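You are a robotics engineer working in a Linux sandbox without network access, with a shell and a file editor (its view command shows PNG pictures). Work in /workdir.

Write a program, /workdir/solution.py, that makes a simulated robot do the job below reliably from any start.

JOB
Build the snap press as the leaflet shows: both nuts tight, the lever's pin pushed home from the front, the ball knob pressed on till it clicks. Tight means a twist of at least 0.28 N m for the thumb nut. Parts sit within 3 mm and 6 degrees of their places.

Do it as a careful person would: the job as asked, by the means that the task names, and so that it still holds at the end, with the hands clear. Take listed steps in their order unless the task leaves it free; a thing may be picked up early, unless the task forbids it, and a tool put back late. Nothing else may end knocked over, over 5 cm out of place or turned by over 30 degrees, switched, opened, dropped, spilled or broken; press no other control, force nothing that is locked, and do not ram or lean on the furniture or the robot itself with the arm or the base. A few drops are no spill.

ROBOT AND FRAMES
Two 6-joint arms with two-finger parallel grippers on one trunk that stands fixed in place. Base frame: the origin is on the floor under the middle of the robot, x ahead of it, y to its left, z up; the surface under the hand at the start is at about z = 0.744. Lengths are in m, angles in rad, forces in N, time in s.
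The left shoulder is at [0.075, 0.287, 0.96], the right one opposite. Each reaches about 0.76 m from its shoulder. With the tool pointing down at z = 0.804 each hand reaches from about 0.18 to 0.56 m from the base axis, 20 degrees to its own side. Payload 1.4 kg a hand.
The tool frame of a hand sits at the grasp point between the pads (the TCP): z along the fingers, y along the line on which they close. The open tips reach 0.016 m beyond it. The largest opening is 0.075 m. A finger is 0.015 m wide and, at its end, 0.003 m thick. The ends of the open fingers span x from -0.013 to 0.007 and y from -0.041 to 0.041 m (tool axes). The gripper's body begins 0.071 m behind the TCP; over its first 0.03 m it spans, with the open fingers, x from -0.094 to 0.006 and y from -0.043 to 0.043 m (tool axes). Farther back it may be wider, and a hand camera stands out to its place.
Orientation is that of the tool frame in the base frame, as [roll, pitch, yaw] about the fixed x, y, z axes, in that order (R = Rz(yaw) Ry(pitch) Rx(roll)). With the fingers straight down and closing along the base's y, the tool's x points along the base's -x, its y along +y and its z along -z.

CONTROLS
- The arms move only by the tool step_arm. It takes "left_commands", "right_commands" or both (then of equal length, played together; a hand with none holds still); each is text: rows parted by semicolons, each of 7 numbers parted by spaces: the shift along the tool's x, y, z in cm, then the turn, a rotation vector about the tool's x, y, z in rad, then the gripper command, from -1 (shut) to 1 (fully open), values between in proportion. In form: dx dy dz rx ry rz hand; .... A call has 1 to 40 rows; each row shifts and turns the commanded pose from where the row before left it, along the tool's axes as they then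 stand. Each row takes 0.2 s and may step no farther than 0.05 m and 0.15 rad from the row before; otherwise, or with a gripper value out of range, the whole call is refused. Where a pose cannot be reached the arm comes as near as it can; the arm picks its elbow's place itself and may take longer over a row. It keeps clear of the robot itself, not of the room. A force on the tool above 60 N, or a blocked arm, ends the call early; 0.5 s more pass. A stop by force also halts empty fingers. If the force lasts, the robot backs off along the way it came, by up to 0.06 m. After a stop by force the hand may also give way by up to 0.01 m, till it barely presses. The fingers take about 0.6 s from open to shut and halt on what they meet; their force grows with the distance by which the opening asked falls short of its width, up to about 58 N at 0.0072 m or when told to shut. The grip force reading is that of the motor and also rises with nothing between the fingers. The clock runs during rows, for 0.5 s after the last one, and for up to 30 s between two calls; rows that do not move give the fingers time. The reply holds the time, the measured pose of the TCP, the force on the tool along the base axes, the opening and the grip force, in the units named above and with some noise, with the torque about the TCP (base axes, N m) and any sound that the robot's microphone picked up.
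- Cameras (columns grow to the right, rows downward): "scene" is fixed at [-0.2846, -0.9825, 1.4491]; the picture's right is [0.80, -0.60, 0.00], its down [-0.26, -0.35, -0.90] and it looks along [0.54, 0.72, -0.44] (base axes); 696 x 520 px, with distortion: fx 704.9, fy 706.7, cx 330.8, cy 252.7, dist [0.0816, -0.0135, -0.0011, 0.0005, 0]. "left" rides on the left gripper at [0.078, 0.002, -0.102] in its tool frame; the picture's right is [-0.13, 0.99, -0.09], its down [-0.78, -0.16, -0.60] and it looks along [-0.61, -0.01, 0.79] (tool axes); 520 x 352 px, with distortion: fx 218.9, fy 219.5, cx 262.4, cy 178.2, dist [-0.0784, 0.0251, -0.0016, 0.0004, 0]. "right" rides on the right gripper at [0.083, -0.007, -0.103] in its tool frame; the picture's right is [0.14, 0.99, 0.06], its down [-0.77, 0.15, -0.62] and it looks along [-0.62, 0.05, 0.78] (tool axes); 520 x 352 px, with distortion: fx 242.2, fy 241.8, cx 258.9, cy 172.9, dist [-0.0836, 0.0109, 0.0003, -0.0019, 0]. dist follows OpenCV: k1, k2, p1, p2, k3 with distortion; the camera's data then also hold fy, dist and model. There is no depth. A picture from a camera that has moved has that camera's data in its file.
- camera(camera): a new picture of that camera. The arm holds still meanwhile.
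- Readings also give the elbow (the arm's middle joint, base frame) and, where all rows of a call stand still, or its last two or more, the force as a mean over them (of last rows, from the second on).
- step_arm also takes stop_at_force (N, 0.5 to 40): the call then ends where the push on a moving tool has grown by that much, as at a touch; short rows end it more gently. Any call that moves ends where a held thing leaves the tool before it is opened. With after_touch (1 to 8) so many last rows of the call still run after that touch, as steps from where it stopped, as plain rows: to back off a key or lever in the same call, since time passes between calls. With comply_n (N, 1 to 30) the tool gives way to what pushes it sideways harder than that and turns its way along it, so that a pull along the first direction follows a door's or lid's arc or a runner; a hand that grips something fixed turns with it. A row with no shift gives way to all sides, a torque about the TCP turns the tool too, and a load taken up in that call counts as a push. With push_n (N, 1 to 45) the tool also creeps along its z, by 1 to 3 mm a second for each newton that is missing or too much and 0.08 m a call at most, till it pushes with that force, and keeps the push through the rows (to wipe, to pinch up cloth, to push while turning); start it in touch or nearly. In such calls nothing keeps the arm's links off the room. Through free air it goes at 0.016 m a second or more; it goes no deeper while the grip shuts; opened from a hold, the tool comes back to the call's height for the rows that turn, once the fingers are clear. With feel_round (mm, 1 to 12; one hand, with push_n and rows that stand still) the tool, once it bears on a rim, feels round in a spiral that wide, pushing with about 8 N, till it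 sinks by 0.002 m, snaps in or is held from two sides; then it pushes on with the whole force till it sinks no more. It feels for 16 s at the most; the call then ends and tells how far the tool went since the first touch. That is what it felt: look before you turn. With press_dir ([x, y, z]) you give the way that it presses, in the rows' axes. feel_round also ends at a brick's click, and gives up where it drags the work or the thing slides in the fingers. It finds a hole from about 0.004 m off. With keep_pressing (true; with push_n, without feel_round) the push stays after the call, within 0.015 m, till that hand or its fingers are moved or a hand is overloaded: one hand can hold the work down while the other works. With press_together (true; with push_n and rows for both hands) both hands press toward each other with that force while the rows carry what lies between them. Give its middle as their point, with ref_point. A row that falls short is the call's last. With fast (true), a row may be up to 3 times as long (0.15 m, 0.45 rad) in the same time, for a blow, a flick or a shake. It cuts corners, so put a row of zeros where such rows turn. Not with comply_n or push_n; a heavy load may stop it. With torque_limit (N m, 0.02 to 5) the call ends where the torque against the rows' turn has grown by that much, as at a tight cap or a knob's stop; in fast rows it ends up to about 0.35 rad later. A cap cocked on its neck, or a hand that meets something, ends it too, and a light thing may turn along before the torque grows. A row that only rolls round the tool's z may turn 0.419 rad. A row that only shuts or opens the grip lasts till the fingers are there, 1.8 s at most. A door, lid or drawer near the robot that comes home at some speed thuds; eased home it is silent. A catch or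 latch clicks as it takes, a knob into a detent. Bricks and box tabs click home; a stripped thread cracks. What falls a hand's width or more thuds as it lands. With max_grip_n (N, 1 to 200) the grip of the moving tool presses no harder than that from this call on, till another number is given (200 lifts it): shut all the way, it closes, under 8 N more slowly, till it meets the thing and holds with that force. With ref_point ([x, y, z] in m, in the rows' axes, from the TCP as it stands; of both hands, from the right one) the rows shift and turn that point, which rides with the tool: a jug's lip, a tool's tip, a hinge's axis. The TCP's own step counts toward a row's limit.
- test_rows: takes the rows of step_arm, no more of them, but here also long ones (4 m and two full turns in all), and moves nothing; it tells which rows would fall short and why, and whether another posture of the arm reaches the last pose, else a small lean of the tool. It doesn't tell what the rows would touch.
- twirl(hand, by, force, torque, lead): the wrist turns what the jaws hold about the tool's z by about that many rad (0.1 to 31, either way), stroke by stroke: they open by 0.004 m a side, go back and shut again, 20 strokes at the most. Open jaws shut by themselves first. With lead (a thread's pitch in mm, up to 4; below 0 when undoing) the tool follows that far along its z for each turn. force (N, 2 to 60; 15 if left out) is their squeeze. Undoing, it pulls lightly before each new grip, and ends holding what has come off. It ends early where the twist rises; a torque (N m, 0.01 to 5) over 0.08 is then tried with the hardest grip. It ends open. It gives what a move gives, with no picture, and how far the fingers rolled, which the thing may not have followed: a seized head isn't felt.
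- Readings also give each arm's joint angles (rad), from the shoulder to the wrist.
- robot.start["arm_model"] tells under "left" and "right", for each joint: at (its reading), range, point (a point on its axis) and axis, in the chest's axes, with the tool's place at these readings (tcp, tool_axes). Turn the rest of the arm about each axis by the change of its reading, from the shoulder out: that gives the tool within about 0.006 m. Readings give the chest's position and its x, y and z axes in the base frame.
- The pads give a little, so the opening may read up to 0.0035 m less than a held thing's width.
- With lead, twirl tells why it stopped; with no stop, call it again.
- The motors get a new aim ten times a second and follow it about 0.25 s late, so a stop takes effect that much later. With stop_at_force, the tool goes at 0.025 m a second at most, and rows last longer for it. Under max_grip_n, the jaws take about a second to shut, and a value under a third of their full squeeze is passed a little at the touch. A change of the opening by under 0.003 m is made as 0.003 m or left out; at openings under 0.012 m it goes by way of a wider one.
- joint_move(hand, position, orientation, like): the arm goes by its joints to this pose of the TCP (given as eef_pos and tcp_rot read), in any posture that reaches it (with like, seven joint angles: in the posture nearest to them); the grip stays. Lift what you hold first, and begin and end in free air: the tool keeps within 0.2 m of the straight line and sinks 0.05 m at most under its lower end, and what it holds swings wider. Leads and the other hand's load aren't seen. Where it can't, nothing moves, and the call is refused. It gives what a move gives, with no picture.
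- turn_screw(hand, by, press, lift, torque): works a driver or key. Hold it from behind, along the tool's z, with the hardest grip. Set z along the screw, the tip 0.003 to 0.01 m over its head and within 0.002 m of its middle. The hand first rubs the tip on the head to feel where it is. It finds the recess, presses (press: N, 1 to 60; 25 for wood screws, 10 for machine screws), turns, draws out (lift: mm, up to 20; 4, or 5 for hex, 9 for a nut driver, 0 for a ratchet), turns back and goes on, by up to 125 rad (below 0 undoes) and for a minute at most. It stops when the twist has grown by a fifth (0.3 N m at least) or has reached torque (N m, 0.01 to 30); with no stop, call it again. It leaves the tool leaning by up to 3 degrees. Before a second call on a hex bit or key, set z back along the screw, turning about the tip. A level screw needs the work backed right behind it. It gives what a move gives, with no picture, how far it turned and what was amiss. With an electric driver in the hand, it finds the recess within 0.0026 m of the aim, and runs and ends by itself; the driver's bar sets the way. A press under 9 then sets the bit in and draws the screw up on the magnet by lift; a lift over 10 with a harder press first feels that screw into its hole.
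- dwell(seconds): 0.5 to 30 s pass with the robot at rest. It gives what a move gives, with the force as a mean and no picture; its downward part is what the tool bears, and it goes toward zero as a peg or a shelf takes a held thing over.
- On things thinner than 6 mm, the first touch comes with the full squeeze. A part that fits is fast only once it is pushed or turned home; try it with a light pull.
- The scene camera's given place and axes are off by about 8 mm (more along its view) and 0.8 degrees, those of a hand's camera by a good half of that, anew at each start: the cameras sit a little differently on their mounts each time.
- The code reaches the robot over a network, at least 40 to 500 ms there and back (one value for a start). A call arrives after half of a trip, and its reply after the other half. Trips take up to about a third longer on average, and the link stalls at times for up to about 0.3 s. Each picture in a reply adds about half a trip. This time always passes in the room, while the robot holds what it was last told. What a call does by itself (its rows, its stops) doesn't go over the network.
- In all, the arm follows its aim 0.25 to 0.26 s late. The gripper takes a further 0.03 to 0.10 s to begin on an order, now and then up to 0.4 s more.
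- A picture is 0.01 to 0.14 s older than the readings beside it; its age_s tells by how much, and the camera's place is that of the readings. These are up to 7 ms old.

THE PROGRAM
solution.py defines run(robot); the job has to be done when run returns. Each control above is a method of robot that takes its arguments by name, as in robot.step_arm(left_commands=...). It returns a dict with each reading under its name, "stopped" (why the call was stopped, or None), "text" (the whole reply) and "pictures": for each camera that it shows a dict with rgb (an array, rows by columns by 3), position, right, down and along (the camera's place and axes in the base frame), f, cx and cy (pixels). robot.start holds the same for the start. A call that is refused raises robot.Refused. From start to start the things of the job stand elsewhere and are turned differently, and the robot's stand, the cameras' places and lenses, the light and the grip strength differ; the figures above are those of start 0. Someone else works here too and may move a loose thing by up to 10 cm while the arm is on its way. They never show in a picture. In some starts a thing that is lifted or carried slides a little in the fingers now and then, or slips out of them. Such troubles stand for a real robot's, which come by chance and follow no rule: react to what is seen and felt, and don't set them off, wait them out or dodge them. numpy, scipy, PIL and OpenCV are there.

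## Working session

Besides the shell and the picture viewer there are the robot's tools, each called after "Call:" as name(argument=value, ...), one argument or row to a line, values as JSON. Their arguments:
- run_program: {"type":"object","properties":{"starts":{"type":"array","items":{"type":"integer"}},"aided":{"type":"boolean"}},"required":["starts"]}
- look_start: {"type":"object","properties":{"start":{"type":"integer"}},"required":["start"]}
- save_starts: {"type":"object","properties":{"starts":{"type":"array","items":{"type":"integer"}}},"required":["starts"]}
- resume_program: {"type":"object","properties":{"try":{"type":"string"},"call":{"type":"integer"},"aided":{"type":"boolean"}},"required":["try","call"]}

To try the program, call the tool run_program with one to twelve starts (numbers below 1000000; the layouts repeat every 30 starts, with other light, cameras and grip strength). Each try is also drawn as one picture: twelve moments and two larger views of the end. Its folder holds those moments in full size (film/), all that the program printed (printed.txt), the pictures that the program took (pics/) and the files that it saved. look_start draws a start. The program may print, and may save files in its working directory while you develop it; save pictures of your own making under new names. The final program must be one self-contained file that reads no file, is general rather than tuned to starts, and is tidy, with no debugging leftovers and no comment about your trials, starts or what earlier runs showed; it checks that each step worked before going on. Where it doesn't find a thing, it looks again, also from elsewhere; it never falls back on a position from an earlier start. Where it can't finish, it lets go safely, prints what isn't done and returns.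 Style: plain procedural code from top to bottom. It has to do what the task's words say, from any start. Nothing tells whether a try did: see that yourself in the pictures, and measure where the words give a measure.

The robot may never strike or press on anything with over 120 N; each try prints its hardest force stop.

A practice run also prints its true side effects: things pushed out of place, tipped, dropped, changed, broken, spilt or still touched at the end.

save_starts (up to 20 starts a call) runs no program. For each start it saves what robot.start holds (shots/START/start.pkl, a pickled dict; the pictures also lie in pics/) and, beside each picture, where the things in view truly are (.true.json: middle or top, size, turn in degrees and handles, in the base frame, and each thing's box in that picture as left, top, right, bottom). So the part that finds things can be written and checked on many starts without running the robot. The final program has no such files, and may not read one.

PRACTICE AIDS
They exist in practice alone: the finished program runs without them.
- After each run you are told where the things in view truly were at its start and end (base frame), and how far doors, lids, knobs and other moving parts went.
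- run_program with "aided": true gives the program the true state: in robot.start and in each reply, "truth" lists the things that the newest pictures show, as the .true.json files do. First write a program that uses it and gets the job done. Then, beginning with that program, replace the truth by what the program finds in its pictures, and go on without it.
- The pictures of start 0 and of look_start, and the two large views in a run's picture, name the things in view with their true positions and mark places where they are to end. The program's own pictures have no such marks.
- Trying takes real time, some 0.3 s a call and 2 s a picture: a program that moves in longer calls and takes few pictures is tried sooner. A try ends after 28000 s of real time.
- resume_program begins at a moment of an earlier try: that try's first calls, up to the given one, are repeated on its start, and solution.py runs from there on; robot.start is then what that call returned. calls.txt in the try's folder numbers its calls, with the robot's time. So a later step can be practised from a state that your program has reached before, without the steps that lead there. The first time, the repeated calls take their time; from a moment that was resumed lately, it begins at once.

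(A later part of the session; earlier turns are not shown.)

```bash
cd /workdir; cat src/a_geometry.py src/b_shapes.py src/c_belief.py
```

```text
"""Builds the snap press with two arms, guided by the hand cameras.

The parts are modelled by their edges. A Kalman filter fits these edges to every picture and so
keeps track of the parts and of the errors of the arms' readings. Grasps and paths are searched
against the same models. Poses are 4 x 4 matrices; shapes are given in mm, all else is in m.
"""
import itertools

import cv2
import numpy as np
from scipy.spatial import ConvexHull
from scipy.spatial.distance import cdist
from scipy.spatial.transform import Rotation

HANDS = ('left', 'right')
OTHER = {'left': 'right', 'right': 'left'}
DEG = np.pi / 180
MM = 0.001
EX, EY, EZ = np.eye(3)

# ---------------------------------------------------------------- poses


def pose(position=(0, 0, 0), rotvec=(0, 0, 0)):
    position, rotvec = np.broadcast_arrays(np.asarray(position, float), np.asarray(rotvec, float))
    out = np.zeros(position.shape[:-1] + (4, 4))
    out[..., :3, :3] = Rotation.from_rotvec(np.array(rotvec).reshape(-1, 3)).as_matrix().reshape(out[..., :3, :3].shape)
    out[..., :3, 3] = position
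    out[..., 3, 3] = 1
    return out


def shift(x=0.0, y=0.0, z=0.0):
    return pose(np.stack(np.broadcast_arrays(x, y, z), -1))


def turn(axis, degrees):
    return pose(rotvec=np.asarray(degrees, float)[..., None] * DEG * axis)


def inverse(frame):
    out = frame.copy()
    out[..., :3, :3] = np.swapaxes(frame[..., :3, :3], -1, -2)
    out[..., :3, 3:] = -out[..., :3, :3] @ frame[..., :3, 3:]
    return out


def apply(frame, points):
    return points @ np.swapaxes(frame[..., :3, :3], -1, -2) + frame[..., None, :3, 3]


def rotvec_of(frame):
    return Rotation.from_matrix(frame[..., :3, :3].reshape(-1, 3, 3)).as_rotvec().reshape(frame.shape[:-2] + (3,))


def nudged(frame, step):
    """Shifts a frame by step[:3] and turns it about its own origin by step[3:], in the outer axes."""
    out = pose(rotvec=step[..., 3:6]) @ frame
    out[..., :3, 3] = frame[..., :3, 3] + step[..., :3]
    return out


def difference(frame, start):
    """The step that nudges start into frame."""
    return np.concatenate([frame[..., :3, 3] - start[..., :3, 3], rotvec_of(frame @ inverse(start))], -1)


def length(vectors):
    return np.sqrt((vectors * vectors).sum(-1))


def unit(vectors):
    return vectors / (length(vectors)[..., None] + 1e-12)


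def grid(*values):
    return [a.ravel() for a in np.meshgrid(*values, indexing='ij')]


def best_apart(merit, marks, count):
    """The best entries whose marks lie at least 1 apart."""
    merit, chosen = merit.copy(), []
    while len(chosen) < count and merit.max() > -1:
        chosen.append(merit.argmax())
        merit[length(marks - marks[chosen[-1]]) < 1] = -1
    return chosen


def pointing(yaw=0.0, pitch=0.0, roll=0.0):
    """A tool that points down, then leans by pitch towards the heading yaw (degrees)."""
    return turn(EZ, yaw) @ turn(EY, 180 - np.asarray(pitch)) @ turn(EZ, roll)


# ---------------------------------------------------------------- the arms

FOOT = {'left': np.array([0.06, 0.3, 0.96]), 'right': np.array([0.06, -0.3, 0.96])}
LINKS = np.array([[0, 0, 0], [0.02, 0, 0], [0, 0, 0.264], [0.245, 0, 0.06], [0.0739, 0, 0], [0, 0, 0]])
AXES = np.array([EZ, EY, EY, EY, EZ, EX])
FLANGE = shift(0.1664, 0, -0.044) @ turn(EY, 90)
LOWEST = np.array([-2.5, -1.535, -1.535, -1.535, -1.535, -2.059])
HIGHEST = np.array([2.5, 2.059, 1.483, 1.535, 1.535, 2.059])
STRETCHED = -np.arctan2(0.245, 0.06)
STIFFNESS = np.array([80, 80, 80, 10, 10, 10])
FRICTION = np.array([0.0055, 0.011, 0.008, 0.004, 0.004, 0.006])
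OPEN = 0.075


def joint_frames(hand, joints):
    """The frames of the six joints and of the tool."""
    steps = pose(LINKS, joints[..., None] * AXES)
    frames = [pose(FOOT[hand]) @ steps[..., 0, :, :]]
    for k in range(1, 6):
        frames.append(frames[-1] @ steps[..., k, :, :])
    return frames + [frames[-1] @ FLANGE]


def tool_at(hand, joints):
    return joint_frames(hand, joints)[6]


def joints_for(hand, tool):
    """The joint angles that reach a tool pose; out of reach, the elbow comes out stretched."""
    wrist = tool @ inverse(FLANGE)
    place = wrist[..., :3, 3] - FOOT[hand]
    q1 = np.arctan2(place[..., 1], place[..., 0])
    rest = turn(EZ, -q1 / DEG) @ wrist
    pitch = np.arctan2(-rest[..., 2, 0], rest[..., 0, 0])
    q5 = np.arcsin(np.clip(rest[..., 1, 0], -1, 1))
    q6 = np.arctan2(-rest[..., 1, 2], rest[..., 1, 1])
    out = length(place[..., :2]) - LINKS[1, 0] - LINKS[4, 0] * np.cos(pitch)
    up = place[..., 2] + LINKS[4, 0] * np.sin(pitch)
    upper, fore = length(LINKS[2:4])
    bend = np.arccos(np.clip((out ** 2 + up ** 2 - upper ** 2 - fore ** 2) / (2 * upper * fore), -1, 1))
    q2 = np.arctan2(out, up) - np.arctan2(fore * np.sin(bend), upper + fore * np.cos(bend))
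    q3 = bend + STRETCHED
    return np.stack([q1, q2, q3, pitch - q2 - q3, q5, q6], -1)


def room_to_move(joints):
    """The angle left before a joint meets its stop or the elbow is all but stretched."""
    stops = np.minimum(joints - LOWEST, HIGHEST - joints).min(-1)
    return np.minimum(stops, (joints[..., 2] - STRETCHED - 0.3) / 2)


def jacobian(hand, joints):
    frames = np.array(joint_frames(hand, joints))
    axes = np.einsum('kij,kj->ki', frames[:6, :3, :3], AXES)
    return np.hstack([np.cross(axes, frames[6, :3, 3] - frames[:6, :3, 3]), axes]).T


def weight_torques(hand, joints):
    frames = np.array(joint_frames(hand, joints))
    at = frames[:, :3, 3]
    masses = ((1, 1.2, (at[1] + at[2]) / 2), (2, 0.85, (at[2] + at[3]) / 2), (3, 0.45, at[4]), (5, 1.0, (at[5] + at[6]) / 2))
    moments = np.zeros((6, 3))
    for link, mass, centre in masses:
        moments[:link + 1] += np.cross(centre - at[:link + 1], -9.81 * mass * EZ)
    return np.einsum('kij,kj,ki->k', frames[:6, :3, :3], AXES, moments)


# ---------------------------------------------------------------- shapes
# A piece is (solids, edges). A solid is (planes, centre, projector, radius): the inside of its
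# planes and of a ball or cylinder. An edge row holds a point, the tangent, the normals of the two
# faces, and the radius by which the outline of something round stands off from that point.


def edge_rows(points, tangents, first=(0, 0, 0), second=(0, 0, 0), radius=0.0):
    columns = np.broadcast_arrays(points, tangents, first, second)
    return np.hstack([*columns, np.full((len(columns[0]), 1), radius)])


def line(a, b, first=(0, 0, 0), second=(0, 0, 0), radius=0.0):
    a, b = np.array([a, b], float)
    count = int(np.clip(length(b - a) / 1.5, 1, 40))
    return edge_rows(a + np.outer((np.arange(count) + 0.5) / count, b - a), unit(b - a), first, second, radius)


def spokes(radius, axis):
    angles = np.linspace(0, 360, int(12 + 2.5 * radius), endpoint=False)
    return apply(turn(axis, angles), np.roll(axis, 1)[None])[:, 0]


def prism(corners):
    corners = np.array(list(corners), float)
    planes = np.unique(ConvexHull(corners).equations.round(6) + 0.0, axis=0)
    touches = np.abs(corners @ planes[:, :3].T + planes[:, 3]) < 0.01
    edges = []
    for i, j in itertools.combinations(range(len(planes)), 2):
        ends = corners[touches[:, i] & touches[:, j]]
        if len(ends) == 2:
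            edges.append(line(*ends, planes[i, :3], planes[j, :3]))
    centre = corners.mean(0)
    return [(planes, centre, np.eye(3), length(corners - centre).max())], edges


def box(xs, ys, zs):
    return prism(itertools.product(xs, ys, zs))


def rod(radius, span, at=(0, 0, 0), axis=EZ):
    ends, out = at + np.outer(span, axis), spokes(radius, axis)
    planes = np.array([[*-axis, ends[0] @ axis], [*axis, -ends[1] @ axis]])
    edges = [edge_rows(end + radius * out, np.cross(axis, out), cap[:3], out) for end, cap in zip(ends, planes)]
    edges += [line(*ends, radius=side * radius) for side in (-1, 1)]
    return [(planes, ends.mean(0), np.eye(3) - np.outer(axis, axis), radius)], edges


def bore(radius, span, at=(0, 0, 0), axis=EZ):
    out = spokes(radius, axis)
    return [], [edge_rows(at + level * axis + radius * out, np.cross(axis, out), side * axis, side * axis)
                for level, side in zip(span, (-1, 1))]


def window(half, span):
    corners = half * np.array([(1, 1), (-1, 1), (-1, -1), (1, -1)])
    return [], [line((*corners[k - 1], level), (*corners[k], level), side * EZ, side * EZ)
                for k in range(4) for level, side in zip(span, (-1, 1))]


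def ball(radius, height):
    tangents = Rotation.random(48, 0).apply(EX)
    return [(np.array([[0, 0, -1, 0]]), height * EZ, np.eye(3), radius)], [edge_rows(height * EZ, tangents, radius=radius)]


def distance_to(solids, points):
    """A lower bound of the distance; negative inside."""
    return np.min([np.maximum((points @ planes[:, :3].T + planes[:, 3]).max(-1), length((points - centre) @ projector) - radius)
                   for planes, centre, projector, radius in solids], 0)


def shape(colour, *pieces, painted=1):
    """The first solids have the colour. Short edges, which tell the most, tend to come first."""
    solids = [solid for piece in pieces for solid in piece[0]]
    lines = [rows for piece in pieces for rows in piece[1]]
    edges = np.vstack(lines)[np.argsort(np.hstack([RANDOM.exponential(len(rows) ** 0.7, len(rows)) for rows in lines]))]
    filled = sum(distance_to(solids, edges[:, :3] + a * edges[:, 6:9] + b * edges[:, 9:12]) < -0.05
                 for a, b in ((0.3, 0.3), (0.3, -0.3), (-0.3, 0.3)))
    edges = edges[(filled % 2 == 0) | (edges[:, 12] != 0)]
    girth = np.abs(edges[:, 12:]) * np.sqrt(np.maximum(1 - edges[:, 3:6] ** 2, 0))
    low, high = (edges[:, :3] - girth).min(0), (edges[:, :3] + girth).max(0)
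    inside = low + (high - low) * (np.outer(np.arange(2000), [0.8192, 0.6710, 0.5497]) % 1)
    inside = inside[distance_to(solids[:painted], inside) < -1]
    rim = np.c_[edges[:, :3], np.abs(edges[:, 12])]
    rim = rim[best_apart(length(rim - rim.mean(0)) + rim[:, 3], rim / (4 + length(high - low) / 15), 60)]
    return dict(colour=colour, solids=solids, edges=edges, low=low, high=high, rim=rim, inside=inside[:25], middle=inside.mean(0))


RANDOM = np.random.default_rng(0)
POSTS = [(0, 70, 0), (0, -70, 0)]
PIVOT = (0, -24, 47)
LEAFLET = shape('paper', prism((x + dx, y, z) for x, z in ((0, 9), (148, 269)) for dx in (0, 3) for y in (-214, 214)),
                (box((3, 196), (-214, 214), (0, 6))[0], []))
SHAPES = {
    'base': shape('green', box((-47.5, 51), (-99.7, 99.7), (0, 17)), box((-12, 12), (-122, 122), (0, 7)),
                  box((-14, 14), (-14, 14), (17, 31)), bore(6.1, (17, 31)),
                  *[rod(7, (17, 102), at) for at in POSTS], *[rod(3.7, (102, 127), at) for at in POSTS],
                  rod(2.6, (17, 35), (39, 28, 0)), rod(2.6, (17, 35), (39, -28, 0))),
    'die table': shape('white', *[(box(xs, ys, (0, 14))[0], []) for side in (-1, 1) for xs, ys in (
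                           ((-26, 26), (14.5 * side, 42 * side)), ((14.5 * side, 26 * side), (-42, 42)))],
                       ([], box((-26, 26), (-42, 42), (0, 14))[1]), window(14.5, (0, 14)), painted=4),
    'lower die': shape('dark', rod(11, (0, 11)), rod(5.75, (-13, 0)), bore(8, (5, 11.3)), bore(4.6, (5, 11.3))),
    'fence': shape('yellow', box((-8, 8), (-42, 42), (0, 27)), bore(3.3, (0, 27), (0, 28, 0)), bore(3.3, (0, 27), (0, -28, 0))),
    'spring': shape('red', rod(10.2, (0, 50)), bore(7.7, (0, 50))),
    'guide bar': shape('white', box((-15, 15), (-88, 88), (0, 12)), bore(6.4, (0, 12)), *[bore(7.5, (0, 12), at) for at in POSTS]),
    'ram': shape('steel', rod(6, (8, 62)), rod(10, (0, 8)), rod(6, (-26, 0))),
    'head': shape('green', box((-15, 15), (-88, 88), (0, 14)), box((5.5, 12), (-37, -13), (14, 58)),
                  box((-12, -5.5), (-37, -13), (14, 58)), box((-5.5, 5.5), (-37, -13), (14, 37)),
                  bore(6.4, (0, 14)), bore(4.1, (-12, 12), PIVOT, EX), *[bore(4.4, (0, 14), at) for at in POSTS]),
    'nut': shape('dark', rod(13.4, (0, 13)), bore(5.9, (0, 13)), bore(4.3, (0, 13))),
    'lever': shape('dark', box((-5, 5), (-9, 110), (-9, 9)), bore(4.2, (-5, 5), axis=EX),
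                   rod(5, (110, 133), axis=EY), rod(8, (133, 138), axis=EY), rod(5, (138, 158), axis=EY), painted=3),
    'pin': shape('yellow', rod(8.75, (0, 13.4)), rod(3.8, (-27, 0))),
    'knob': shape('red', ball(16.6, 13.8), bore(9.2, (0,)), bore(5.4, (0,))),
    'rack': shape('wood', box((-28, 28), (-84, 84), (0, 36))),
    'peg board': shape('wood', box((-26, 26), (-108, 108), (0, 13.5))),
    'parts board': shape('wood', box((-114, 114), (-73, 73), (0, 6)), box((-114, 114), (43, 52.5), (6, 17.5)),
                         box((-114, 114), (-52.5, -43), (6, 17.5))),
    'other board': shape('wood', box((-57, 57), (-57, 57), (0, 13.5)), (box((-46, 46), (-46, 46), (13.5, 42))[0], [])),
    'leaflet': LEAFLET,
}
FINGER_RIM = np.array([(6.5, 0, 16), (6.5, 2.7, 16), (6.5, 5.3, 2), (6.5, 6.9, -8), (6.5, 10.4, -18), (6.5, 15.5, -30)])
FINGER = prism([(6, 0, 16), (-6, 0, 16), (6, 3, 16), (-6, 3, 16), (-50, 0, -45), (-50, 21, -45),
                (10, 0, -62), (10, 27, -62), (-56, 0, -62), (-56, 27, -62)])[0]
PALM = box((-94, 11), (-52, 52), (-190, -59))[0]


# ---------------------------------------------------------------- what is known
# A thing has a frame (in the room, or in the hand that holds it) and a size. An arm has errors:
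# 6 joint offsets, 4 sags, 6 for its foot, 7 that change as it moves, and 6 for its camera's mount.

ARM_DOUBT = np.r_[[0.02] * 3, [0.05] * 3, 0.001, 0.001, 0.005, 0.005, [0.006] * 3, [0.015] * 3,
                  0.002, [0.0005] * 3, [0.0025] * 3, [0.0045] * 3, [0.006] * 3]
PLAY = slice(16, 23)
REACH_DOUBT = np.r_[0, [0.01] * 3, [0.015] * 3]
BACKLASH = 0.003
arms = {}
things = {}
state = {}


def begin(robot):
    things.clear()
    state.update(robot=robot, clicked=False, spread=np.diag(np.r_[ARM_DOUBT, ARM_DOUBT, np.zeros(7 * 22)] ** 2))
    for k, hand in enumerate(HANDS):
        arms[hand] = dict(errors=np.zeros(len(ARM_DOUBT)), slots=np.arange(len(ARM_DOUBT)) + k * len(ARM_DOUBT),
                          opening=OPEN, bias=np.zeros(6), load=np.zeros(6))
        arms[hand]['errors'][6:10] = 0.0012, 0.0012, 0.008, 0.008
    take_readings(robot.start)
    for hand, arm in arms.items():
        arm.update(aim=arm['read'], mount=inverse(arm['read']) @ camera_reading(robot.start['pictures'][hand]))


def camera_reading(picture):
    axes = Rotation.from_matrix(np.c_[picture['right'], picture['down'], picture['along']])
    return pose(picture['position'], axes.as_rotvec())


def strain_of(hand, joints):
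    """The joint torques with which a pressing arm bears on what it touches."""
    arm = arms[hand]
    if not arm['load'].any():
        return np.zeros(6)
    lead = joints_for(hand, arm['aim']) - arm['bias'] - joints
    return STIFFNESS * (lead - np.clip(lead, -FRICTION / 2, FRICTION / 2))


def take_readings(reply):
    state['readings'] = reply
    for hand, arm in arms.items():
        read = pose(reply[hand + '_eef_pos'], Rotation.from_euler('xyz', reply[hand + '_tcp_rot']).as_rotvec())
        joints = joints_for(hand, read)
        weight = weight_torques(hand, joints) - reply.setdefault(hand + '_strain', strain_of(hand, joints))
        hanging = arm.get('joints', joints) + np.sign(weight) * (np.abs(weight) > 0.1) * 10
        joints = reply.setdefault(hand + '_links', np.clip(hanging, joints - BACKLASH, joints + BACKLASH))
        moved = np.abs(joints - arm.get('joints', joints))
        arm.update(read=read, joints=joints, width=reply[hand + '_width'], squeeze=reply[hand + '_grip_force'],
                   force=np.array(reply.get(hand + '_mean force', reply[hand + '_ft_force'])),
                   torque=np.array(reply[hand + '_ft_torque']))
        sag = weight[:, None] * np.eye(4)[[0, 0, 1, 2, 3, 3]]
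        arm['to_joints'] = np.hstack([np.eye(6), sag, np.zeros((6, 6)), np.eye(6, 1), np.zeros((6, 12))])
        arm['to_tool'] = np.hstack([np.zeros((6, 10)), lever_arm(read[:3, 3] - FOOT[hand]), np.eye(6, 13, 1)])
        kept = np.exp(-np.maximum(np.r_[moved[0], [moved.sum() / 40] * 6] - 0.0002, 0) / 0.02)
        slots, spread = arm['slots'][PLAY], state['spread']
        arm['errors'][PLAY] *= kept
        spread[slots] *= kept[:, None]
        spread[:, slots] *= kept
        spread[slots, slots] += (1 - kept ** 2) * (ARM_DOUBT[PLAY] ** 2 + (REACH_DOUBT * max(STRETCHED + 0.9 - joints[2], 0)) ** 2)
    correct(np.zeros(len(state['spread'])))


def lever_arm(offset):
    """Carries a small step of a rigid body over to a point that lies at this offset."""
    out = np.eye(6)
    out[:3, 3:] = np.cross(offset, np.eye(3))
    return out


def in_axes_of(frame):
    out = np.eye(7)
    out[:6, :6] = np.kron(np.eye(2), frame[:3, :3].T)
    return out


def correct(change):
    for hand, arm in arms.items():
        errors = arm['errors'] = arm['errors'] + change[arm['slots']]
        arm['tool'] = nudged(tool_at(hand, arm['joints'] + arm['to_joints'] @ errors), arm['to_tool'] @ errors)
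    for thing in things.values():
        step = change[thing['slots']]
        thing['frame'] = nudged(thing['frame'], step)
        thing['size'] *= 1 + step[6]


def fuse(slopes, surprise, noise):
    """The Kalman update by a measurement that differs by surprise from what was expected."""
    cross = slopes @ state['spread']
    gain = np.linalg.solve(cross @ slopes.T + np.diag(np.square(noise) + np.zeros(len(slopes))), cross).T
    spread = state['spread'] - gain @ cross
    state['spread'] = (spread + spread.T) / 2
    correct(gain @ surprise)


def camera_frame(hand):
    arm = arms[hand]
    return arm['tool'] @ nudged(arm['mount'], arm['errors'][-6:])


def frame_of(name):
    thing = things[name]
    return arms[thing['hand']]['tool'] @ thing['frame'] if thing['hand'] else thing['frame']


def tool_slopes(hand, point):
    """How a point that rides with the tool shifts and turns with each unknown."""
    arm = arms[hand]
    out = np.zeros((7, len(state['spread'])))
    out[:6, arm['slots']] = lever_arm(point - arm['tool'][:3, 3]) @ (jacobian(hand, arm['joints']) @ arm['to_joints'] + arm['to_tool'])
    return out


def camera_slopes(hand, point):
    out = tool_slopes(hand, point)
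    out[:6, arms[hand]['slots'][-6:]] = lever_arm(point - camera_frame(hand)[:3, 3]) @ in_axes_of(arms[hand]['tool']).T[:6, :6]
    return out


def slopes_of(name, point=None):
    thing, origin = things[name], frame_of(name)[:3, 3]
    out = np.eye(7, len(state['spread']), thing['slots'][0])
    if thing['hand']:
        out = in_axes_of(arms[thing['hand']]['tool']).T @ out + tool_slopes(thing['hand'], origin)
    if point is not None:
        out[:6] = lever_arm(point - origin) @ out[:6]
    return out


def believe(name, frame, size, slopes, doubt, hand=None):
    """Sets a thing anew: it follows the other unknowns by slopes, and is doubted beyond that."""
    slots = 2 * len(ARM_DOUBT) + 7 * len(things) + np.arange(7)
    thing = things.setdefault(name, dict(slots=slots, shape=SHAPES[kind_of(name)], built=False))
    if hand:
        frame, slopes = inverse(arms[hand]['tool']) @ frame, in_axes_of(arms[hand]['tool']) @ slopes
    thing.update(frame=frame, size=size, hand=hand, lost=False)
    spread, slots = state['spread'], thing['slots']
    cross = slopes @ spread
    spread[slots], spread[:, slots] = cross, cross.T
    spread[np.ix_(slots, slots)] = cross @ slopes.T
    loosen(name, doubt)


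def loosen(name, doubt):
    slots = things[name]['slots']
    state['spread'][slots, slots] += np.square(doubt) + 1e-12


def doubt_of(across, up, tilt, yaw, size=0.0):
    """From mm and degrees."""
    return np.array([across * MM, across * MM, up * MM, tilt * DEG, tilt * DEG, yaw * DEG, size])


def believe_on(name, support, place, doubt):
    """Sets a thing at a place (mm) in the frame of its support."""
    frame = placed(support, place)
    believe(name, frame, things[support]['size'], slopes_of(support, frame[:3, 3]), doubt)


def scaled(place, size):
    out = place.copy()
    out[..., :3, 3] *= size * MM
    return out


def placed(support, place):
    return frame_of(support) @ scaled(place, things[support]['size'])


def kind_of(name):
    return name.rstrip(' 12')


def present():
    return [name for name, thing in things.items() if not thing['lost']]


def table_height():
    return things['base']['frame'][2, 3]
```

```bash
cd /workdir; cat src/d_vision.py src/e_search.py src/f_motion.py
```

```text
# ---------------------------------------------------------------- pictures

CANVAS = np.array([580, 390])
MIRROR = np.diag([1.0, -1, 1, 1])


def develop(hand, picture):
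    """Undoes the distortion and works out the edges and colours of a picture."""
    lens = np.array([[picture['f'], 0, picture['cx']], [0, picture['fy'], picture['cy']], [0, 0, 1]])
    ideal = np.array([[picture['f'], 0, CANVAS[0] / 2], [0, picture['f'], CANVAS[1] / 2], [0, 0, 1]])
    maps = cv2.initUndistortRectifyMap(lens, np.array(picture['dist']), None, ideal, tuple(CANVAS), cv2.CV_32FC1)
    rgb = cv2.remap(np.float32(picture['rgb']), *maps, cv2.INTER_CUBIC, borderMode=cv2.BORDER_REPLICATE)
    valid = cv2.remap(np.ones(picture['rgb'].shape[:2], np.uint8), *maps, cv2.INTER_NEAREST)
    shot = dict(hand=hand, f=picture['f'], rgb=rgb, camera=camera_frame(hand), readings=state['readings'], seen={})
    shot['valid'] = cv2.erode(valid, np.ones((9, 9)), borderValue=0)
    shot['clear'] = cv2.erode(np.uint8(depth_map(shot, gripper_solids(hand)) > 0.5), np.ones((9, 9))) * shot['valid']
    rgb = np.maximum(rgb, 0) * (120 / np.median(rgb[shot['clear'] > 0][::7] + 1, axis=0))
    grey = rgb @ np.float32([0.3, 0.59, 0.11])
    red, green, blue = np.moveaxis(np.log(cv2.GaussianBlur(rgb, (0, 0), 1) + 8), 2, 0)
    plain = ramp(np.abs(red - green) + np.abs(green - blue), 0.5, 0.25)
    light = green - np.log(cv2.medianBlur(np.uint8(np.minimum(grey * 0.7, 255)), 81) / np.float32(0.7) + 8)
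    shot['colours'] = dict(
        green=ramp(green - red, 0.12, 0.3), red=ramp(red - green, 0.5, 0.8) * ramp(green - blue, 1.0, 0.6),
        yellow=ramp(green - blue, 0.4, 0.9), wood=ramp(red - blue, 0.25, 0.5) * ramp(red - green, 0.8, 0.55),
        white=ramp(light, 0.05, 0.35) * plain, paper=ramp(grey, 110, 160) * plain, steel=plain,
        dark=ramp(np.maximum(red, green) - np.log(128), -0.3, -0.8))
    return with_image(shot, cv2.GaussianBlur(np.dstack([grey, 0.7 * (rgb[..., 0] - grey), 0.5 * (rgb[..., 2] - grey)]), (0, 0), 0.5))


def with_image(shot, image):
    smooth = cv2.GaussianBlur(image, (0, 0), 0.7)
    gx, gy = cv2.Sobel(smooth, -1, 1, 0) / 8, cv2.Sobel(smooth, -1, 0, 1) / 8
    xx, xy, yy = (gx * gx).sum(2), (gx * gy).sum(2), (gy * gy).sum(2)
    return dict(shot, image=image, lines=np.dstack([xx - yy, 2 * xy]) * (shot['valid'] / (xx + yy + 16))[..., None])


def coils_filled(shot, frame):
    """The picture with the gaps shut between the coils of a spring that has this frame in the camera's axes."""
    ends = apply(frame, np.outer((0.022, 0.028), EZ))
    half = np.clip(np.diff(ends[:, :2] / ends[:, 2:], axis=0)[0] * shot['f'] / 2, -10, 10).round().astype(int)
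    stroke = cv2.line(np.zeros((21, 21), np.uint8), (10 - half).tolist(), (10 + half).tolist(), 1)
    return with_image(shot, cv2.morphologyEx(shot['image'] * np.float32([0.6, -1.5, 1]), cv2.MORPH_OPEN, stroke))


def ramp(values, none, full):
    return np.float32(np.clip((values - none) / (full - none), 0, 1))


def sample(image, pixels, method=cv2.INTER_LINEAR):
    return cv2.remap(image, np.float32(np.clip(pixels, -50, 1000)), None, method)


def gripper_solids(hand):
    tool, half = arms[hand]['tool'], shift(y=arms[hand]['width'] / 2)
    return [(PALM, tool, 1), (FINGER, tool @ half, 1), (FINGER, tool @ MIRROR @ half, 1)]


def depth_behind(eye, points, bodies, grown=-0.15):
    """How far points lie behind the first of the bodies (solids, frame, size), these being grown by some mm."""
    free = np.ones(len(points))
    for solids, frame, size in bodies:
        local = apply(inverse(frame), np.vstack([eye, points])) / (size * MM)
        start, rays = local[0], local[1:] - local[0]
        for planes, centre, projector, radius in solids:
            origin, course = (start - centre) @ projector, rays @ projector
            a, b = (course * course).sum(1), course @ origin
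            root = np.sqrt(np.maximum(b * b - a * (origin @ origin - (radius + grown) ** 2), 0))
            if root.any():
                rates = planes[:, :3] @ rays.T + 1e-9
                crossing = (grown - planes[:, :3] @ start - planes[:, 3])[:, None] / rates
                enter = np.maximum(np.where(rates < 0, crossing, 0).max(0), (-b - root) / a)
                leave = np.minimum(np.where(rates > 0, crossing, 1).min(0), (-b + root) / a)
                free = np.where(enter < np.minimum(leave, free), enter, free)
    return (1 - free) * length(points - eye)


def depth_map(shot, bodies):
    columns, rows = np.meshgrid(np.arange(2, CANVAS[0], 5), np.arange(2, CANVAS[1], 5))
    rays = np.c_[(np.c_[columns.ravel(), rows.ravel()] - CANVAS / 2) / shot['f'], np.ones(rows.size)]
    depth = 1 - depth_behind(shot['camera'][:3, 3], apply(shot['camera'], rays), bodies, 1) / length(rays)
    return np.float32(depth).reshape(rows.shape).repeat(5, 0).repeat(5, 1)


def outline(edges, frame, size, f):
    """Projects edges by frames in the camera's axes: points, pixels, normals, and which face the camera."""
    rotation, size = np.swapaxes(frame[..., :3, :3], -1, -2), np.float32(size * MM)[..., None]
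    points, tangents = apply(frame, edges[:, :3] * size[..., None]), edges[:, 3:6] @ rotation
    towards = -(points @ frame[..., :3, :3])
    facing = ((towards * edges[:, 6:9]).sum(-1) >= 0) | ((towards * edges[:, 9:12]).sum(-1) >= 0)
    if edges[:, 12].any():
        sideways, radius = np.cross(tangents, points), edges[:, 12] * size
        points = points + sideways * (radius / np.sqrt(np.maximum((sideways * sideways).sum(-1) - radius ** 2, 1e-5)))[..., None]
    flat = points[..., :2] / np.maximum(points[..., 2:], 0.02)
    normals = unit(tangents[..., :2] - flat * tangents[..., 2:])[..., ::-1] * np.float32([1, -1])
    return points, flat * f + np.float32(CANVAS / 2), normals, facing & (points[..., 2] > 0.03)


def doubled(normals):
    return np.stack([normals[..., 0] ** 2 - normals[..., 1] ** 2, 2 * normals[..., 0] * normals[..., 1]], -1)


def visible_edges(shot, edges, frame, size, bodies):
    camera = shot['camera']
    points, pixels, normals, shown = outline(edges, inverse(camera) @ frame, size, shot['f'])
    shown &= sample(shot['valid'], pixels[None], cv2.INTER_NEAREST)[0] > 0
    if shown.any():
        sight = camera[:3, 3], apply(camera, points[shown])
        shown[shown] = np.maximum(depth_behind(*sight, bodies), depth_behind(*sight, shot['grippers'], 1.2)) < 1.2 * MM
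    cells = np.c_[pixels // 3, doubled(normals) > 0.5][shown] @ [4000, 4, 2, 1]
    return edges[shown][np.sort(np.unique(cells, return_index=True)[1])][:260]


def all_bodies(without=()):
    return [(things[name]['shape']['solids'], frame_of(name), things[name]['size']) for name in present() if name not in without]


def nearest_edges(shot, pixels, normals, reach):
    """How far along its normal each pixel is from an edge in the picture, and how clear that edge is."""
    steps = np.arange(-reach - 1, reach + 1.01, 0.5)
    across = pixels[:, None] + steps[:, None] * normals[:, None]
    along = (normals[:, ::-1] * [1, -1])[:, None]
    profile = sum(sample(shot['image'], across + k * along, cv2.INTER_CUBIC) for k in (-1, 0, 1)) / 3
    slope = length(profile[:, 2:] - profile[:, :-2])
    before, here, after, steps = slope[:, :-2], slope[:, 1:-1], slope[:, 2:], steps[2:-2]
    clarity = ((here > before) & (here >= after) & (here > 2.5)) * here / (here + 5)
    best = np.arange(len(pixels)), (clarity * np.exp(-(steps / reach) ** 2)).argmax(1)
    return (steps + 0.25 * np.clip((before - after) / np.minimum(before - 2 * here + after, -1e-6), -1, 1))[best], clarity[best]


def fit_edges(shot, edges, frame, size, spread):
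    """The step of a frame (camera's axes) and size that lays the edges on the picture's; its weight; the share that fits."""
    def project(step):
        moved = nudged(frame, step)
        points, pixels, normals, _ = outline(edges, moved, size * (1 + step[6]), shot['f'])
        offsets = (points - moved[:3, 3])[:, None]
        motion = np.hstack([np.eye(3) + 0 * offsets, np.cross(np.eye(3), offsets), offsets]) / points[:, None, 2:]
        return pixels, normals, shot['f'] * motion[..., :2] - (pixels - CANVAS / 2)[:, None] * motion[..., 2:]

    root = np.linalg.cholesky(spread + 1e-11 * np.eye(7))
    best = np.zeros(7)
    pixels, normals, flow = project(best)
    scatter = np.sqrt(np.einsum('nik,ij,njk->', flow, spread, flow) / len(flow) / 2)
    if scatter > 1.2:
        tries = 1.2 * RANDOM.normal(size=(int(min(200 * scatter, 2000)), 7))
        for blur in np.geomspace(min(scatter / 2 + 0.5, 5), 1, 5):
            lines = sample(cv2.GaussianBlur(shot['lines'], (0, 0), blur), pixels[:120] + np.tensordot(tries @ root.T, flow[:120], (1, 1)))
            merit = (lines * doubled(normals[:120])).sum(2).mean(1) - 0.001 * (tries * tries).sum(1)
            tries = np.tile(tries[np.argsort(-merit)[:10]], (30, 1))
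            tries[10:] += RANDOM.normal(size=(290, 7)) * 0.6 * blur / scatter
        best = tries[0]
    for reach in (3, 2, 1.5):
        pixels, normals, flow = project(root @ best)
        offsets, clarity = nearest_edges(shot, pixels, normals, reach)
        slopes = (flow * normals[:, None]).sum(2)
        rows = slopes @ root
        wanted = offsets + rows @ best
        for tolerance in (reach, reach / 2, 0.6):
            agree = clarity / (1 + ((wanted - rows @ best) / tolerance) ** 2) ** 2
            weights = agree / (0.3 ** 2 * (1 + len(agree) / 30))
            best = np.linalg.solve((rows.T * weights) @ rows + np.eye(7), (rows.T * weights) @ wanted)
    share = np.mean(clarity * (np.abs(wanted - rows @ best) < 0.7))
    return root @ best, (slopes.T * weights) @ slopes, (slopes.T * weights) @ wanted, share


def fuse_fit(slopes, weight, pull, flaws=np.zeros(7)):
    """Flaws are what the fit may be off by however sharp the edges are."""
    damping = np.linalg.inv(np.eye(7) + weight * flaws ** 2)
    values, vectors = np.linalg.eigh(damping @ weight)
    values = np.sqrt(np.maximum(values, 1e-3))
    fuse((vectors * values).T @ slopes, damping @ pull @ vectors / values, 1.0)


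def fit_fingers(shot):
    """Corrects the camera's mount by the outline of the empty fingers."""
    hand = shot['hand']
    tool, camera = arms[hand]['tool'], camera_frame(hand)
    rims = [(FINGER_RIM + EY * arms[hand]['width'] / MM / 2) * [1, side, 1] for side in (-1, 1)]
    edges = np.vstack([line(a, b) for rim in rims for a, b in [*zip(rim, rim[1:]), rim[:2], rim[:2]]])
    slopes = in_axes_of(camera) @ (tool_slopes(hand, tool[:3, 3]) - camera_slopes(hand, tool[:3, 3]))
    _, weight, pull, share = fit_edges(shot, edges, inverse(camera) @ tool, 1, slopes @ state['spread'] @ slopes.T)
    if share > 0.6:
        fuse_fit(slopes, weight, pull)
    return share


def fit_thing(shot, name, least=0.4):
    """Fits a thing to a picture. Gives the share of its edges that fit, or None if too few are in view."""
    thing, frame, hand = things[name], frame_of(name), shot['hand']
    camera = shot['camera'] = camera_frame(hand)
    edges = visible_edges(shot, thing['shape']['edges'], frame, thing['size'], all_bodies())
    if len(edges) < max(16, 0.07 * len(thing['shape']['edges'])):
        return None
    slopes = in_axes_of(camera) @ (slopes_of(name) - camera_slopes(hand, frame[:3, 3]))
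    pixels = outline(edges, inverse(camera) @ frame, thing['size'], shot['f'])[1]
    distance, flaw = length(frame[:3, 3] - camera[:3, 3]), 0.001 + 0.25 / length(pixels.std(0))
    flaws = np.r_[distance * np.array([0.0006, 0.0006, flaw]), flaw, flaw, flaw, 2 * flaw]
    spread = slopes @ state['spread'] @ slopes.T + np.diag(flaws ** 2)
    slots = arms[hand]['slots'][PLAY][1:] if name == 'base' else thing['slots'][:6]
    jolt = slopes[:, slots] * (doubt_of(1.5, 1.5, 1, 1) if thing['hand'] or name == 'base' else doubt_of(1.5, 0.2, 0.2, 1))[:6]
    view = coils_filled(shot, inverse(camera) @ frame) if kind_of(name) == 'spring' else shot
    near, wide = [fit_edges(view, edges, inverse(camera) @ frame, thing['size'], spread + more) for more in (0, jolt @ jolt.T)]
    jolted = wide[3] > max(near[3], least) + 0.07
    step, weight, pull, share = wide if jolted else near
    if jolted:
        state['spread'][slots, slots] += np.linalg.solve(slopes[:6, slots], step[:6]) ** 2 + doubt_of(0.3, 0.3, 0.2, 0.2)[:6] ** 2
    if share > least:
        fuse_fit(slopes, weight, pull, flaws)
        shot['camera'] = camera_frame(hand)
    shot['seen'][name] = share
    shot.setdefault('jolted', {})[name] = jolted
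    return share


# ---------------------------------------------------------------- finding things

# How each kind may rest on the table (mm), and by how much its height, tilt and size may differ from that.
LYING = turn(EX, 90)
SEARCH_ROUNDS = ((3.5, 0.6, 40), (2.8, 0.7, 25), (2, 0.6, 16), (1.6, 0.45, 10), (1.3, 0.3, 7), (1, 0.2, 4), (0.8, 0.15, 3), (0.7, 0.08, 1))
ALIKE = {'yellow': 'wood'}
RESTS = {
    'base': ([pose()], (0.012, 3, 3, 0)),
    'leaflet': ([pose()], (0, 0, 0, 0.04)),
    'rack': ([pose()], (0.002, 0, 0, 0)),
    'peg board': ([pose()], (0.002, 0, 0, 0)),
    'parts board': ([pose()], (0.002, 0, 0, 0.05)),
    'other board': ([pose()], (0.002, 0, 0, 0.05)),
    'die table': ([shift(z=2)], (0.004, 3, 3, 0)),
    'fence': ([pose(), shift(z=8) @ turn(EY, 90)], (0.002, 2, 2, 0)),
    'guide bar': ([shift(z=18), pose()], (0.003, 2, 1, 0)),
    'head': ([shift(z=9), shift(z=18) @ turn(EY, 90), shift(z=18) @ turn(EY, -90)], (0.008, 7, 4, 0)),
    'lever': ([shift(z=27), shift(z=23) @ turn(EY, 90), shift(z=6) @ turn(EY, 90)], (0.003, 3, 2, 0)),
    'knob': ([pose()], (0.002, 0, 0, 0)),
    'lower die': ([shift(z=9) @ turn(EX, 68), shift(z=11) @ turn(EX, 180)], (0.003, 8, 0, 0)),
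    'spring': ([pose(), shift(z=10) @ LYING], (0.004, 2, 2, 0)),
    'nut': ([pose(), shift(z=13) @ LYING], (0.004, 2, 2, 0)),
    'ram': ([shift(z=10) @ turn(EX, 94)], (0.003, 5, 0, 0)),
    'pin': ([shift(z=9) @ LYING], (0.003, 6, 0, 0)),
}


def prepare_search(shot, colour):
    """Marks what the known things hide, and which edges and colour they account for."""
    unlike = [name for name, thing in things.items() if thing['shape']['colour'] not in (colour, 'paper', ALIKE.get(colour))]
    shot['new colour'] = shot['colours'][colour] * np.where(depth_map(shot, all_bodies(unlike)) < 0.99, np.float32(0.5), 1)
    shot['depth'] = depth_map(shot, all_bodies() + shot['grippers']) * shot['clear']
    known = np.zeros(CANVAS[::-1], np.uint8)
    for name in present():
        frame, size = inverse(shot['camera']) @ frame_of(name), things[name]['size']
        _, pixels, _, facing = outline(things[name]['shape']['edges'], frame, size, shot['f'])
        known[tuple(np.clip(pixels[facing].round(), 0, CANVAS - 1).astype(int).T[::-1])] = 1
    shot['new lines'] = shot['lines'] * (1 - np.float32(0.7) * cv2.dilate(known, np.ones((5, 5))))[..., None]


def likeness(kind, shots, frames, sizes, blur=None, count=60):
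    """How well a kind, set at each of the frames, agrees with the pictures in colour and (given a blur) in edges."""
    form, frames = SHAPES[kind], np.float32(frames)
    inside, edges = np.float32(form['inside'][:count // 6] * MM), np.float32(form['edges'][:count])
    colour, colour_count, lines, line_count = 0, 0.5 * len(inside), 0, 0.4 * len(edges)
    for shot in shots:
        seen_as = np.float32(inverse(shot['camera'])) @ frames
        points = apply(seen_as, inside)
        pixels = points[..., :2] / np.maximum(points[..., 2:], 0.02) * shot['f'] + np.float32(CANVAS / 2)
        shown = points[..., 2] < sample(shot['depth'], pixels, cv2.INTER_NEAREST) + 0.015
        if not shown.any():
            continue
        colour += (sample(shot['new colour'], pixels) * shown).sum(1)
        colour_count += shown.sum(1)
        if blur:
            points, pixels, normals, shown = outline(edges, seen_as, sizes, shot['f'])
            shown &= points[..., 2] < sample(shot['depth'], pixels, cv2.INTER_NEAREST) + 0.015
            lines += ((sample(cv2.GaussianBlur(shot['new lines'], (0, 0), blur), pixels) * doubled(normals)).sum(2) * shown).sum(1)
            line_count += shown.sum(1)
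    return (0.15 + 0.85 * colour / colour_count) * (lines / line_count if blur else 1) + np.zeros(len(frames))


def search(kind, shots, low, high, level, size, yaws=range(0, 360, 12), height=None):
    """The frame, size and likeness of the best match of a kind within a rectangle of the table."""
    rests, (rise, roll, pitch, growth) = RESTS[kind]
    if height:
        rests, rise, roll, pitch = [shift(z=height)], 0.001, 0, 0
    middle = pose(SHAPES[kind]['middle'] * MM)
    rests = scaled(np.array(rests), size) @ middle
    rests[:, :2, 3] = 0
    spots = shift(*RANDOM.uniform(low, high, (int(np.prod(np.subtract(high, low)) * 25000) + 200, 2)).T, level)
    merit = likeness(kind, shots, spots @ turn(EZ, RANDOM.choice(yaws, len(spots))) @ rests[0] @ inverse(middle), size)
    spots = spots[best_apart(merit, spots[:, :2, 3] / 0.008, min(3000 // len(yaws), 400))]
    spot, yaw = grid(range(len(spots)), yaws)
    frames = spots[spot] @ turn(EZ, yaw) @ rests[np.maximum(RANDOM.integers(-1, len(rests), len(spot)), 0)]
    sizes, kept = np.full(len(frames), size), 0
    swing = min(0.008 / (length(SHAPES[kind]['high'] - SHAPES[kind]['low']) * MM / 2), 0.2)
    for blur, spread, count in SEARCH_ROUNDS:
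        noise = RANDOM.normal(size=(len(frames), 7)) * [0.008, 0.008, rise, roll * DEG, pitch * DEG, swing, growth] * spread
        noise[:kept] = 0
        frames = nudged(frames, noise[:, :6] * [1, 1, 1, 0, 0, 1]) @ pose(rotvec=noise[:, 3:6] * [1, 1, 0])
        frames[kept::7] = nudged(frames[kept::7], np.r_[np.zeros(5), np.pi * (len(yaws) > 20)])
        frames[kept:] = frames[kept:] @ shift(y=RANDOM.standard_cauchy(len(frames) - kept).clip(-10, 10) * 0.003 * spread)
        sizes = np.clip(sizes + noise[:, 6], size - 3 * growth, size + 3 * growth)
        merit = likeness(kind, shots, frames @ inverse(middle), sizes, blur, int(np.clip(220 / blur, 60, 220)))
        best = best_apart(merit, np.c_[frames[:, :2, 3] / 0.015, frames[:, :3, 1] * 5, frames[:, 2, 0] * 1.5], count)
        frames, sizes, kept = np.tile(frames[best], (800 // count, 1, 1)), np.tile(sizes[best], 800 // count), len(best)
    if not roll:
        frames[0, 2, 3] = level + rests[0, 2, 3]
    return frames[0] @ inverse(middle), sizes[0], merit.max()


def find(name, shots, low, high, least=0.12, **options):
    """Looks for a thing in a rectangle of the table, given from the middle of the base."""
    base, kind = things['base'], kind_of(name)
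    if name in things:
        things[name]['lost'] = True
    for shot in shots:
        prepare_search(shot, SHAPES[kind]['colour'])
    middle = base['frame'][:2, 3]
    rise, roll, pitch, growth = RESTS[kind][1]
    frame, size, merit = search(kind, shots, middle + low, middle + high, table_height(), 1.0 if growth else base['size'], **options)
    if merit > least:
        slopes = slopes_of('base', frame[:3, 3])
        slopes[6] *= not growth
        believe(name, frame, size, slopes, doubt_of(2, 0.3, 1, 0) if 'height' in options else doubt_of(3, 2 * (roll > 0), 0.4 * roll, 2, growth / 2))
    return merit


def find_base(hand, shots):
    """Finds the base while the arm's errors are still unknown, and takes their first measure from it."""
    found = []
    for shot in shots:
        shot['depth'], shot['new lines'], shot['new colour'] = np.float32(shot['clear']), shot['lines'], shot['colours']['green']
        found.append(search('base', [shot], (0.3, -0.2), (0.62, 0.32), 0.74, 0.97, yaws=(-9, -3, 3, 9)) + (shot,))
    frame, size, merit, shot = max(found, key=lambda entry: entry[2])
    if merit < 0.07:
        return False
    seen_as = inverse(shot['camera']) @ frame
    if 'base' not in things:
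        believe('base', shift(*frame[:2, 3], 0.74), size, np.zeros((7, len(state['spread']))), doubt_of(50, 8, 0, 6, 0.03))
    now = state['readings']
    take_readings(shot['readings'])
    frame = camera_frame(hand) @ scaled(seen_as, things['base']['size'] / size / MM)
    slopes = slopes_of('base') - camera_slopes(hand, frame[:3, 3])
    slopes[:3] -= np.outer(frame[:3, 3] - camera_frame(hand)[:3, 3], slopes[6])
    fuse(slopes[:6], difference(frame, frame_of('base')), doubt_of(3, 3, 1.5, 1.5)[:6])
    found = (fit_thing(shot, 'base') or 0) > 0.4
    take_readings(now)
    return found


# ---------------------------------------------------------------- moving
# A joint rests anywhere within its friction's play around its command. So commands lead the wanted
# angles by a bias and by that play, both of which are learnt from the moves made in free air.

WEIGHTS = {'die table': 0.5, 'fence': 0.8, 'guide bar': 1.6, 'ram': 0.4, 'head': 2.0, 'lever': 1.6}
STRIDE = np.array([0.08, 0.08, 0.08, 0.13, 0.13, 0.14])


class Trouble(Exception):
    """A step did not work."""


def foot_error(hand, frames):
    errors = arms[hand]['errors']
    step = errors[10:16] + errors[17:23] + np.zeros(frames.shape[:-2] + (6,))
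    step[..., :3] += np.cross(errors[13:16], frames[..., :3, 3] - FOOT[hand])
    return step


def joints_wanted(hand, tool):
    """The joint readings at which the tool truly has this pose."""
    return joints_for(hand, nudged(tool, -foot_error(hand, tool))) - arms[hand]['to_joints'] @ arms[hand]['errors']


def check_holds():
    for name, thing in things.items():
        if thing['hand'] and arms[thing['hand']]['width'] < 0.005:
            believe(name, frame_of(name), thing['size'], slopes_of(name), doubt_of(5, 5, 5, 5))
            thing['lost'] = True
            raise Trouble('the %s slipped out' % name)


def command(hand, aims, **options):
    """Sends commanded tool poses as rows."""
    arm, rows = arms[hand], []
    for aim in aims:
        step = difference(aim, arm['aim'])
        count = int(max(length(step[:3]) / 0.048, length(step[3:]) / 0.145)) + 1
        for _ in range(count):
            local = in_axes_of(arm['aim'])[:6, :6] @ step / count
            rows.append(' '.join('%.6f' % value for value in (*local[:3] * 100, *local[3:], 2 * arm['opening'] / OPEN - 1)))
            arm['aim'] = nudged(arm['aim'], step / count)
    for first in range(0, len(rows), 40):
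        reply = state['robot'].step_arm(**{hand + '_commands': ';'.join(rows[first:first + 40])}, **options)
        take_readings(reply)
        state['clicked'] |= 'click' in reply['text']
        if reply['stopped'] or 'out of reach' in reply['text']:
            arm['aim'] = arm['read']
        check_holds()
        if arm['aim'] is arm['read']:
            return False
    return True


def payload(hand, joints):
    """The joint torques that bear what a hand holds."""
    torques, tool = np.zeros(6), tool_at(hand, joints)
    for name in held_by(hand):
        middle = apply(tool @ things[name]['frame'], things[name]['shape']['middle'][None] * MM)[0]
        torques += WEIGHTS.get(name, 0) * (lever_arm(middle - tool[:3, 3]) @ jacobian(hand, joints))[2]
    return torques


def follow(hand, path, load=None):
    """Takes the joints through these angles, one set a row, while their extra torques rise to the load."""
    arm = arms[hand]
    heading = np.clip(np.diff(np.vstack([arm['joints'], path]), axis=0) / 0.001, -1, 1)
    loads = np.linspace(arm['load'], np.zeros(6) if load is None else load, len(path) + 1)[1:]
    aims = tool_at(hand, path + arm['bias'] + heading * FRICTION + (loads + payload(hand, path[-1])) / STIFFNESS)
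    done = command(hand, [*aims, aims[-1]])
    if done and load is None and not arm['load'].any():
        arm['bias'] = np.clip(arm['bias'] + 0.2 * np.clip(path[-1] - arm['joints'], -0.01, 0.01), -0.02, 0.02)
    arm['load'] = loads[-1]
    return done


def glide(hand, tool, stride=0.012, load=None):
    """Moves the tool straight to a pose."""
    start = arms[hand]['tool']
    steps = between(np.zeros(6), difference(tool, start), stride * np.array([1, 1, 1, 8, 8, 8]))
    return follow(hand, joints_wanted(hand, nudged(start, steps)), load)


def torques_for(hand, point, force, torque=(0, 0, 0)):
    arm = arms[hand]
    return np.r_[force, torque] @ lever_arm(point - arm['tool'][:3, 3]) @ jacobian(hand, arm['joints'])


def set_jaws(hand, opening):
    arms[hand]['opening'] = min(opening, OPEN)
    command(hand, [arms[hand]['aim']] * 3)
```

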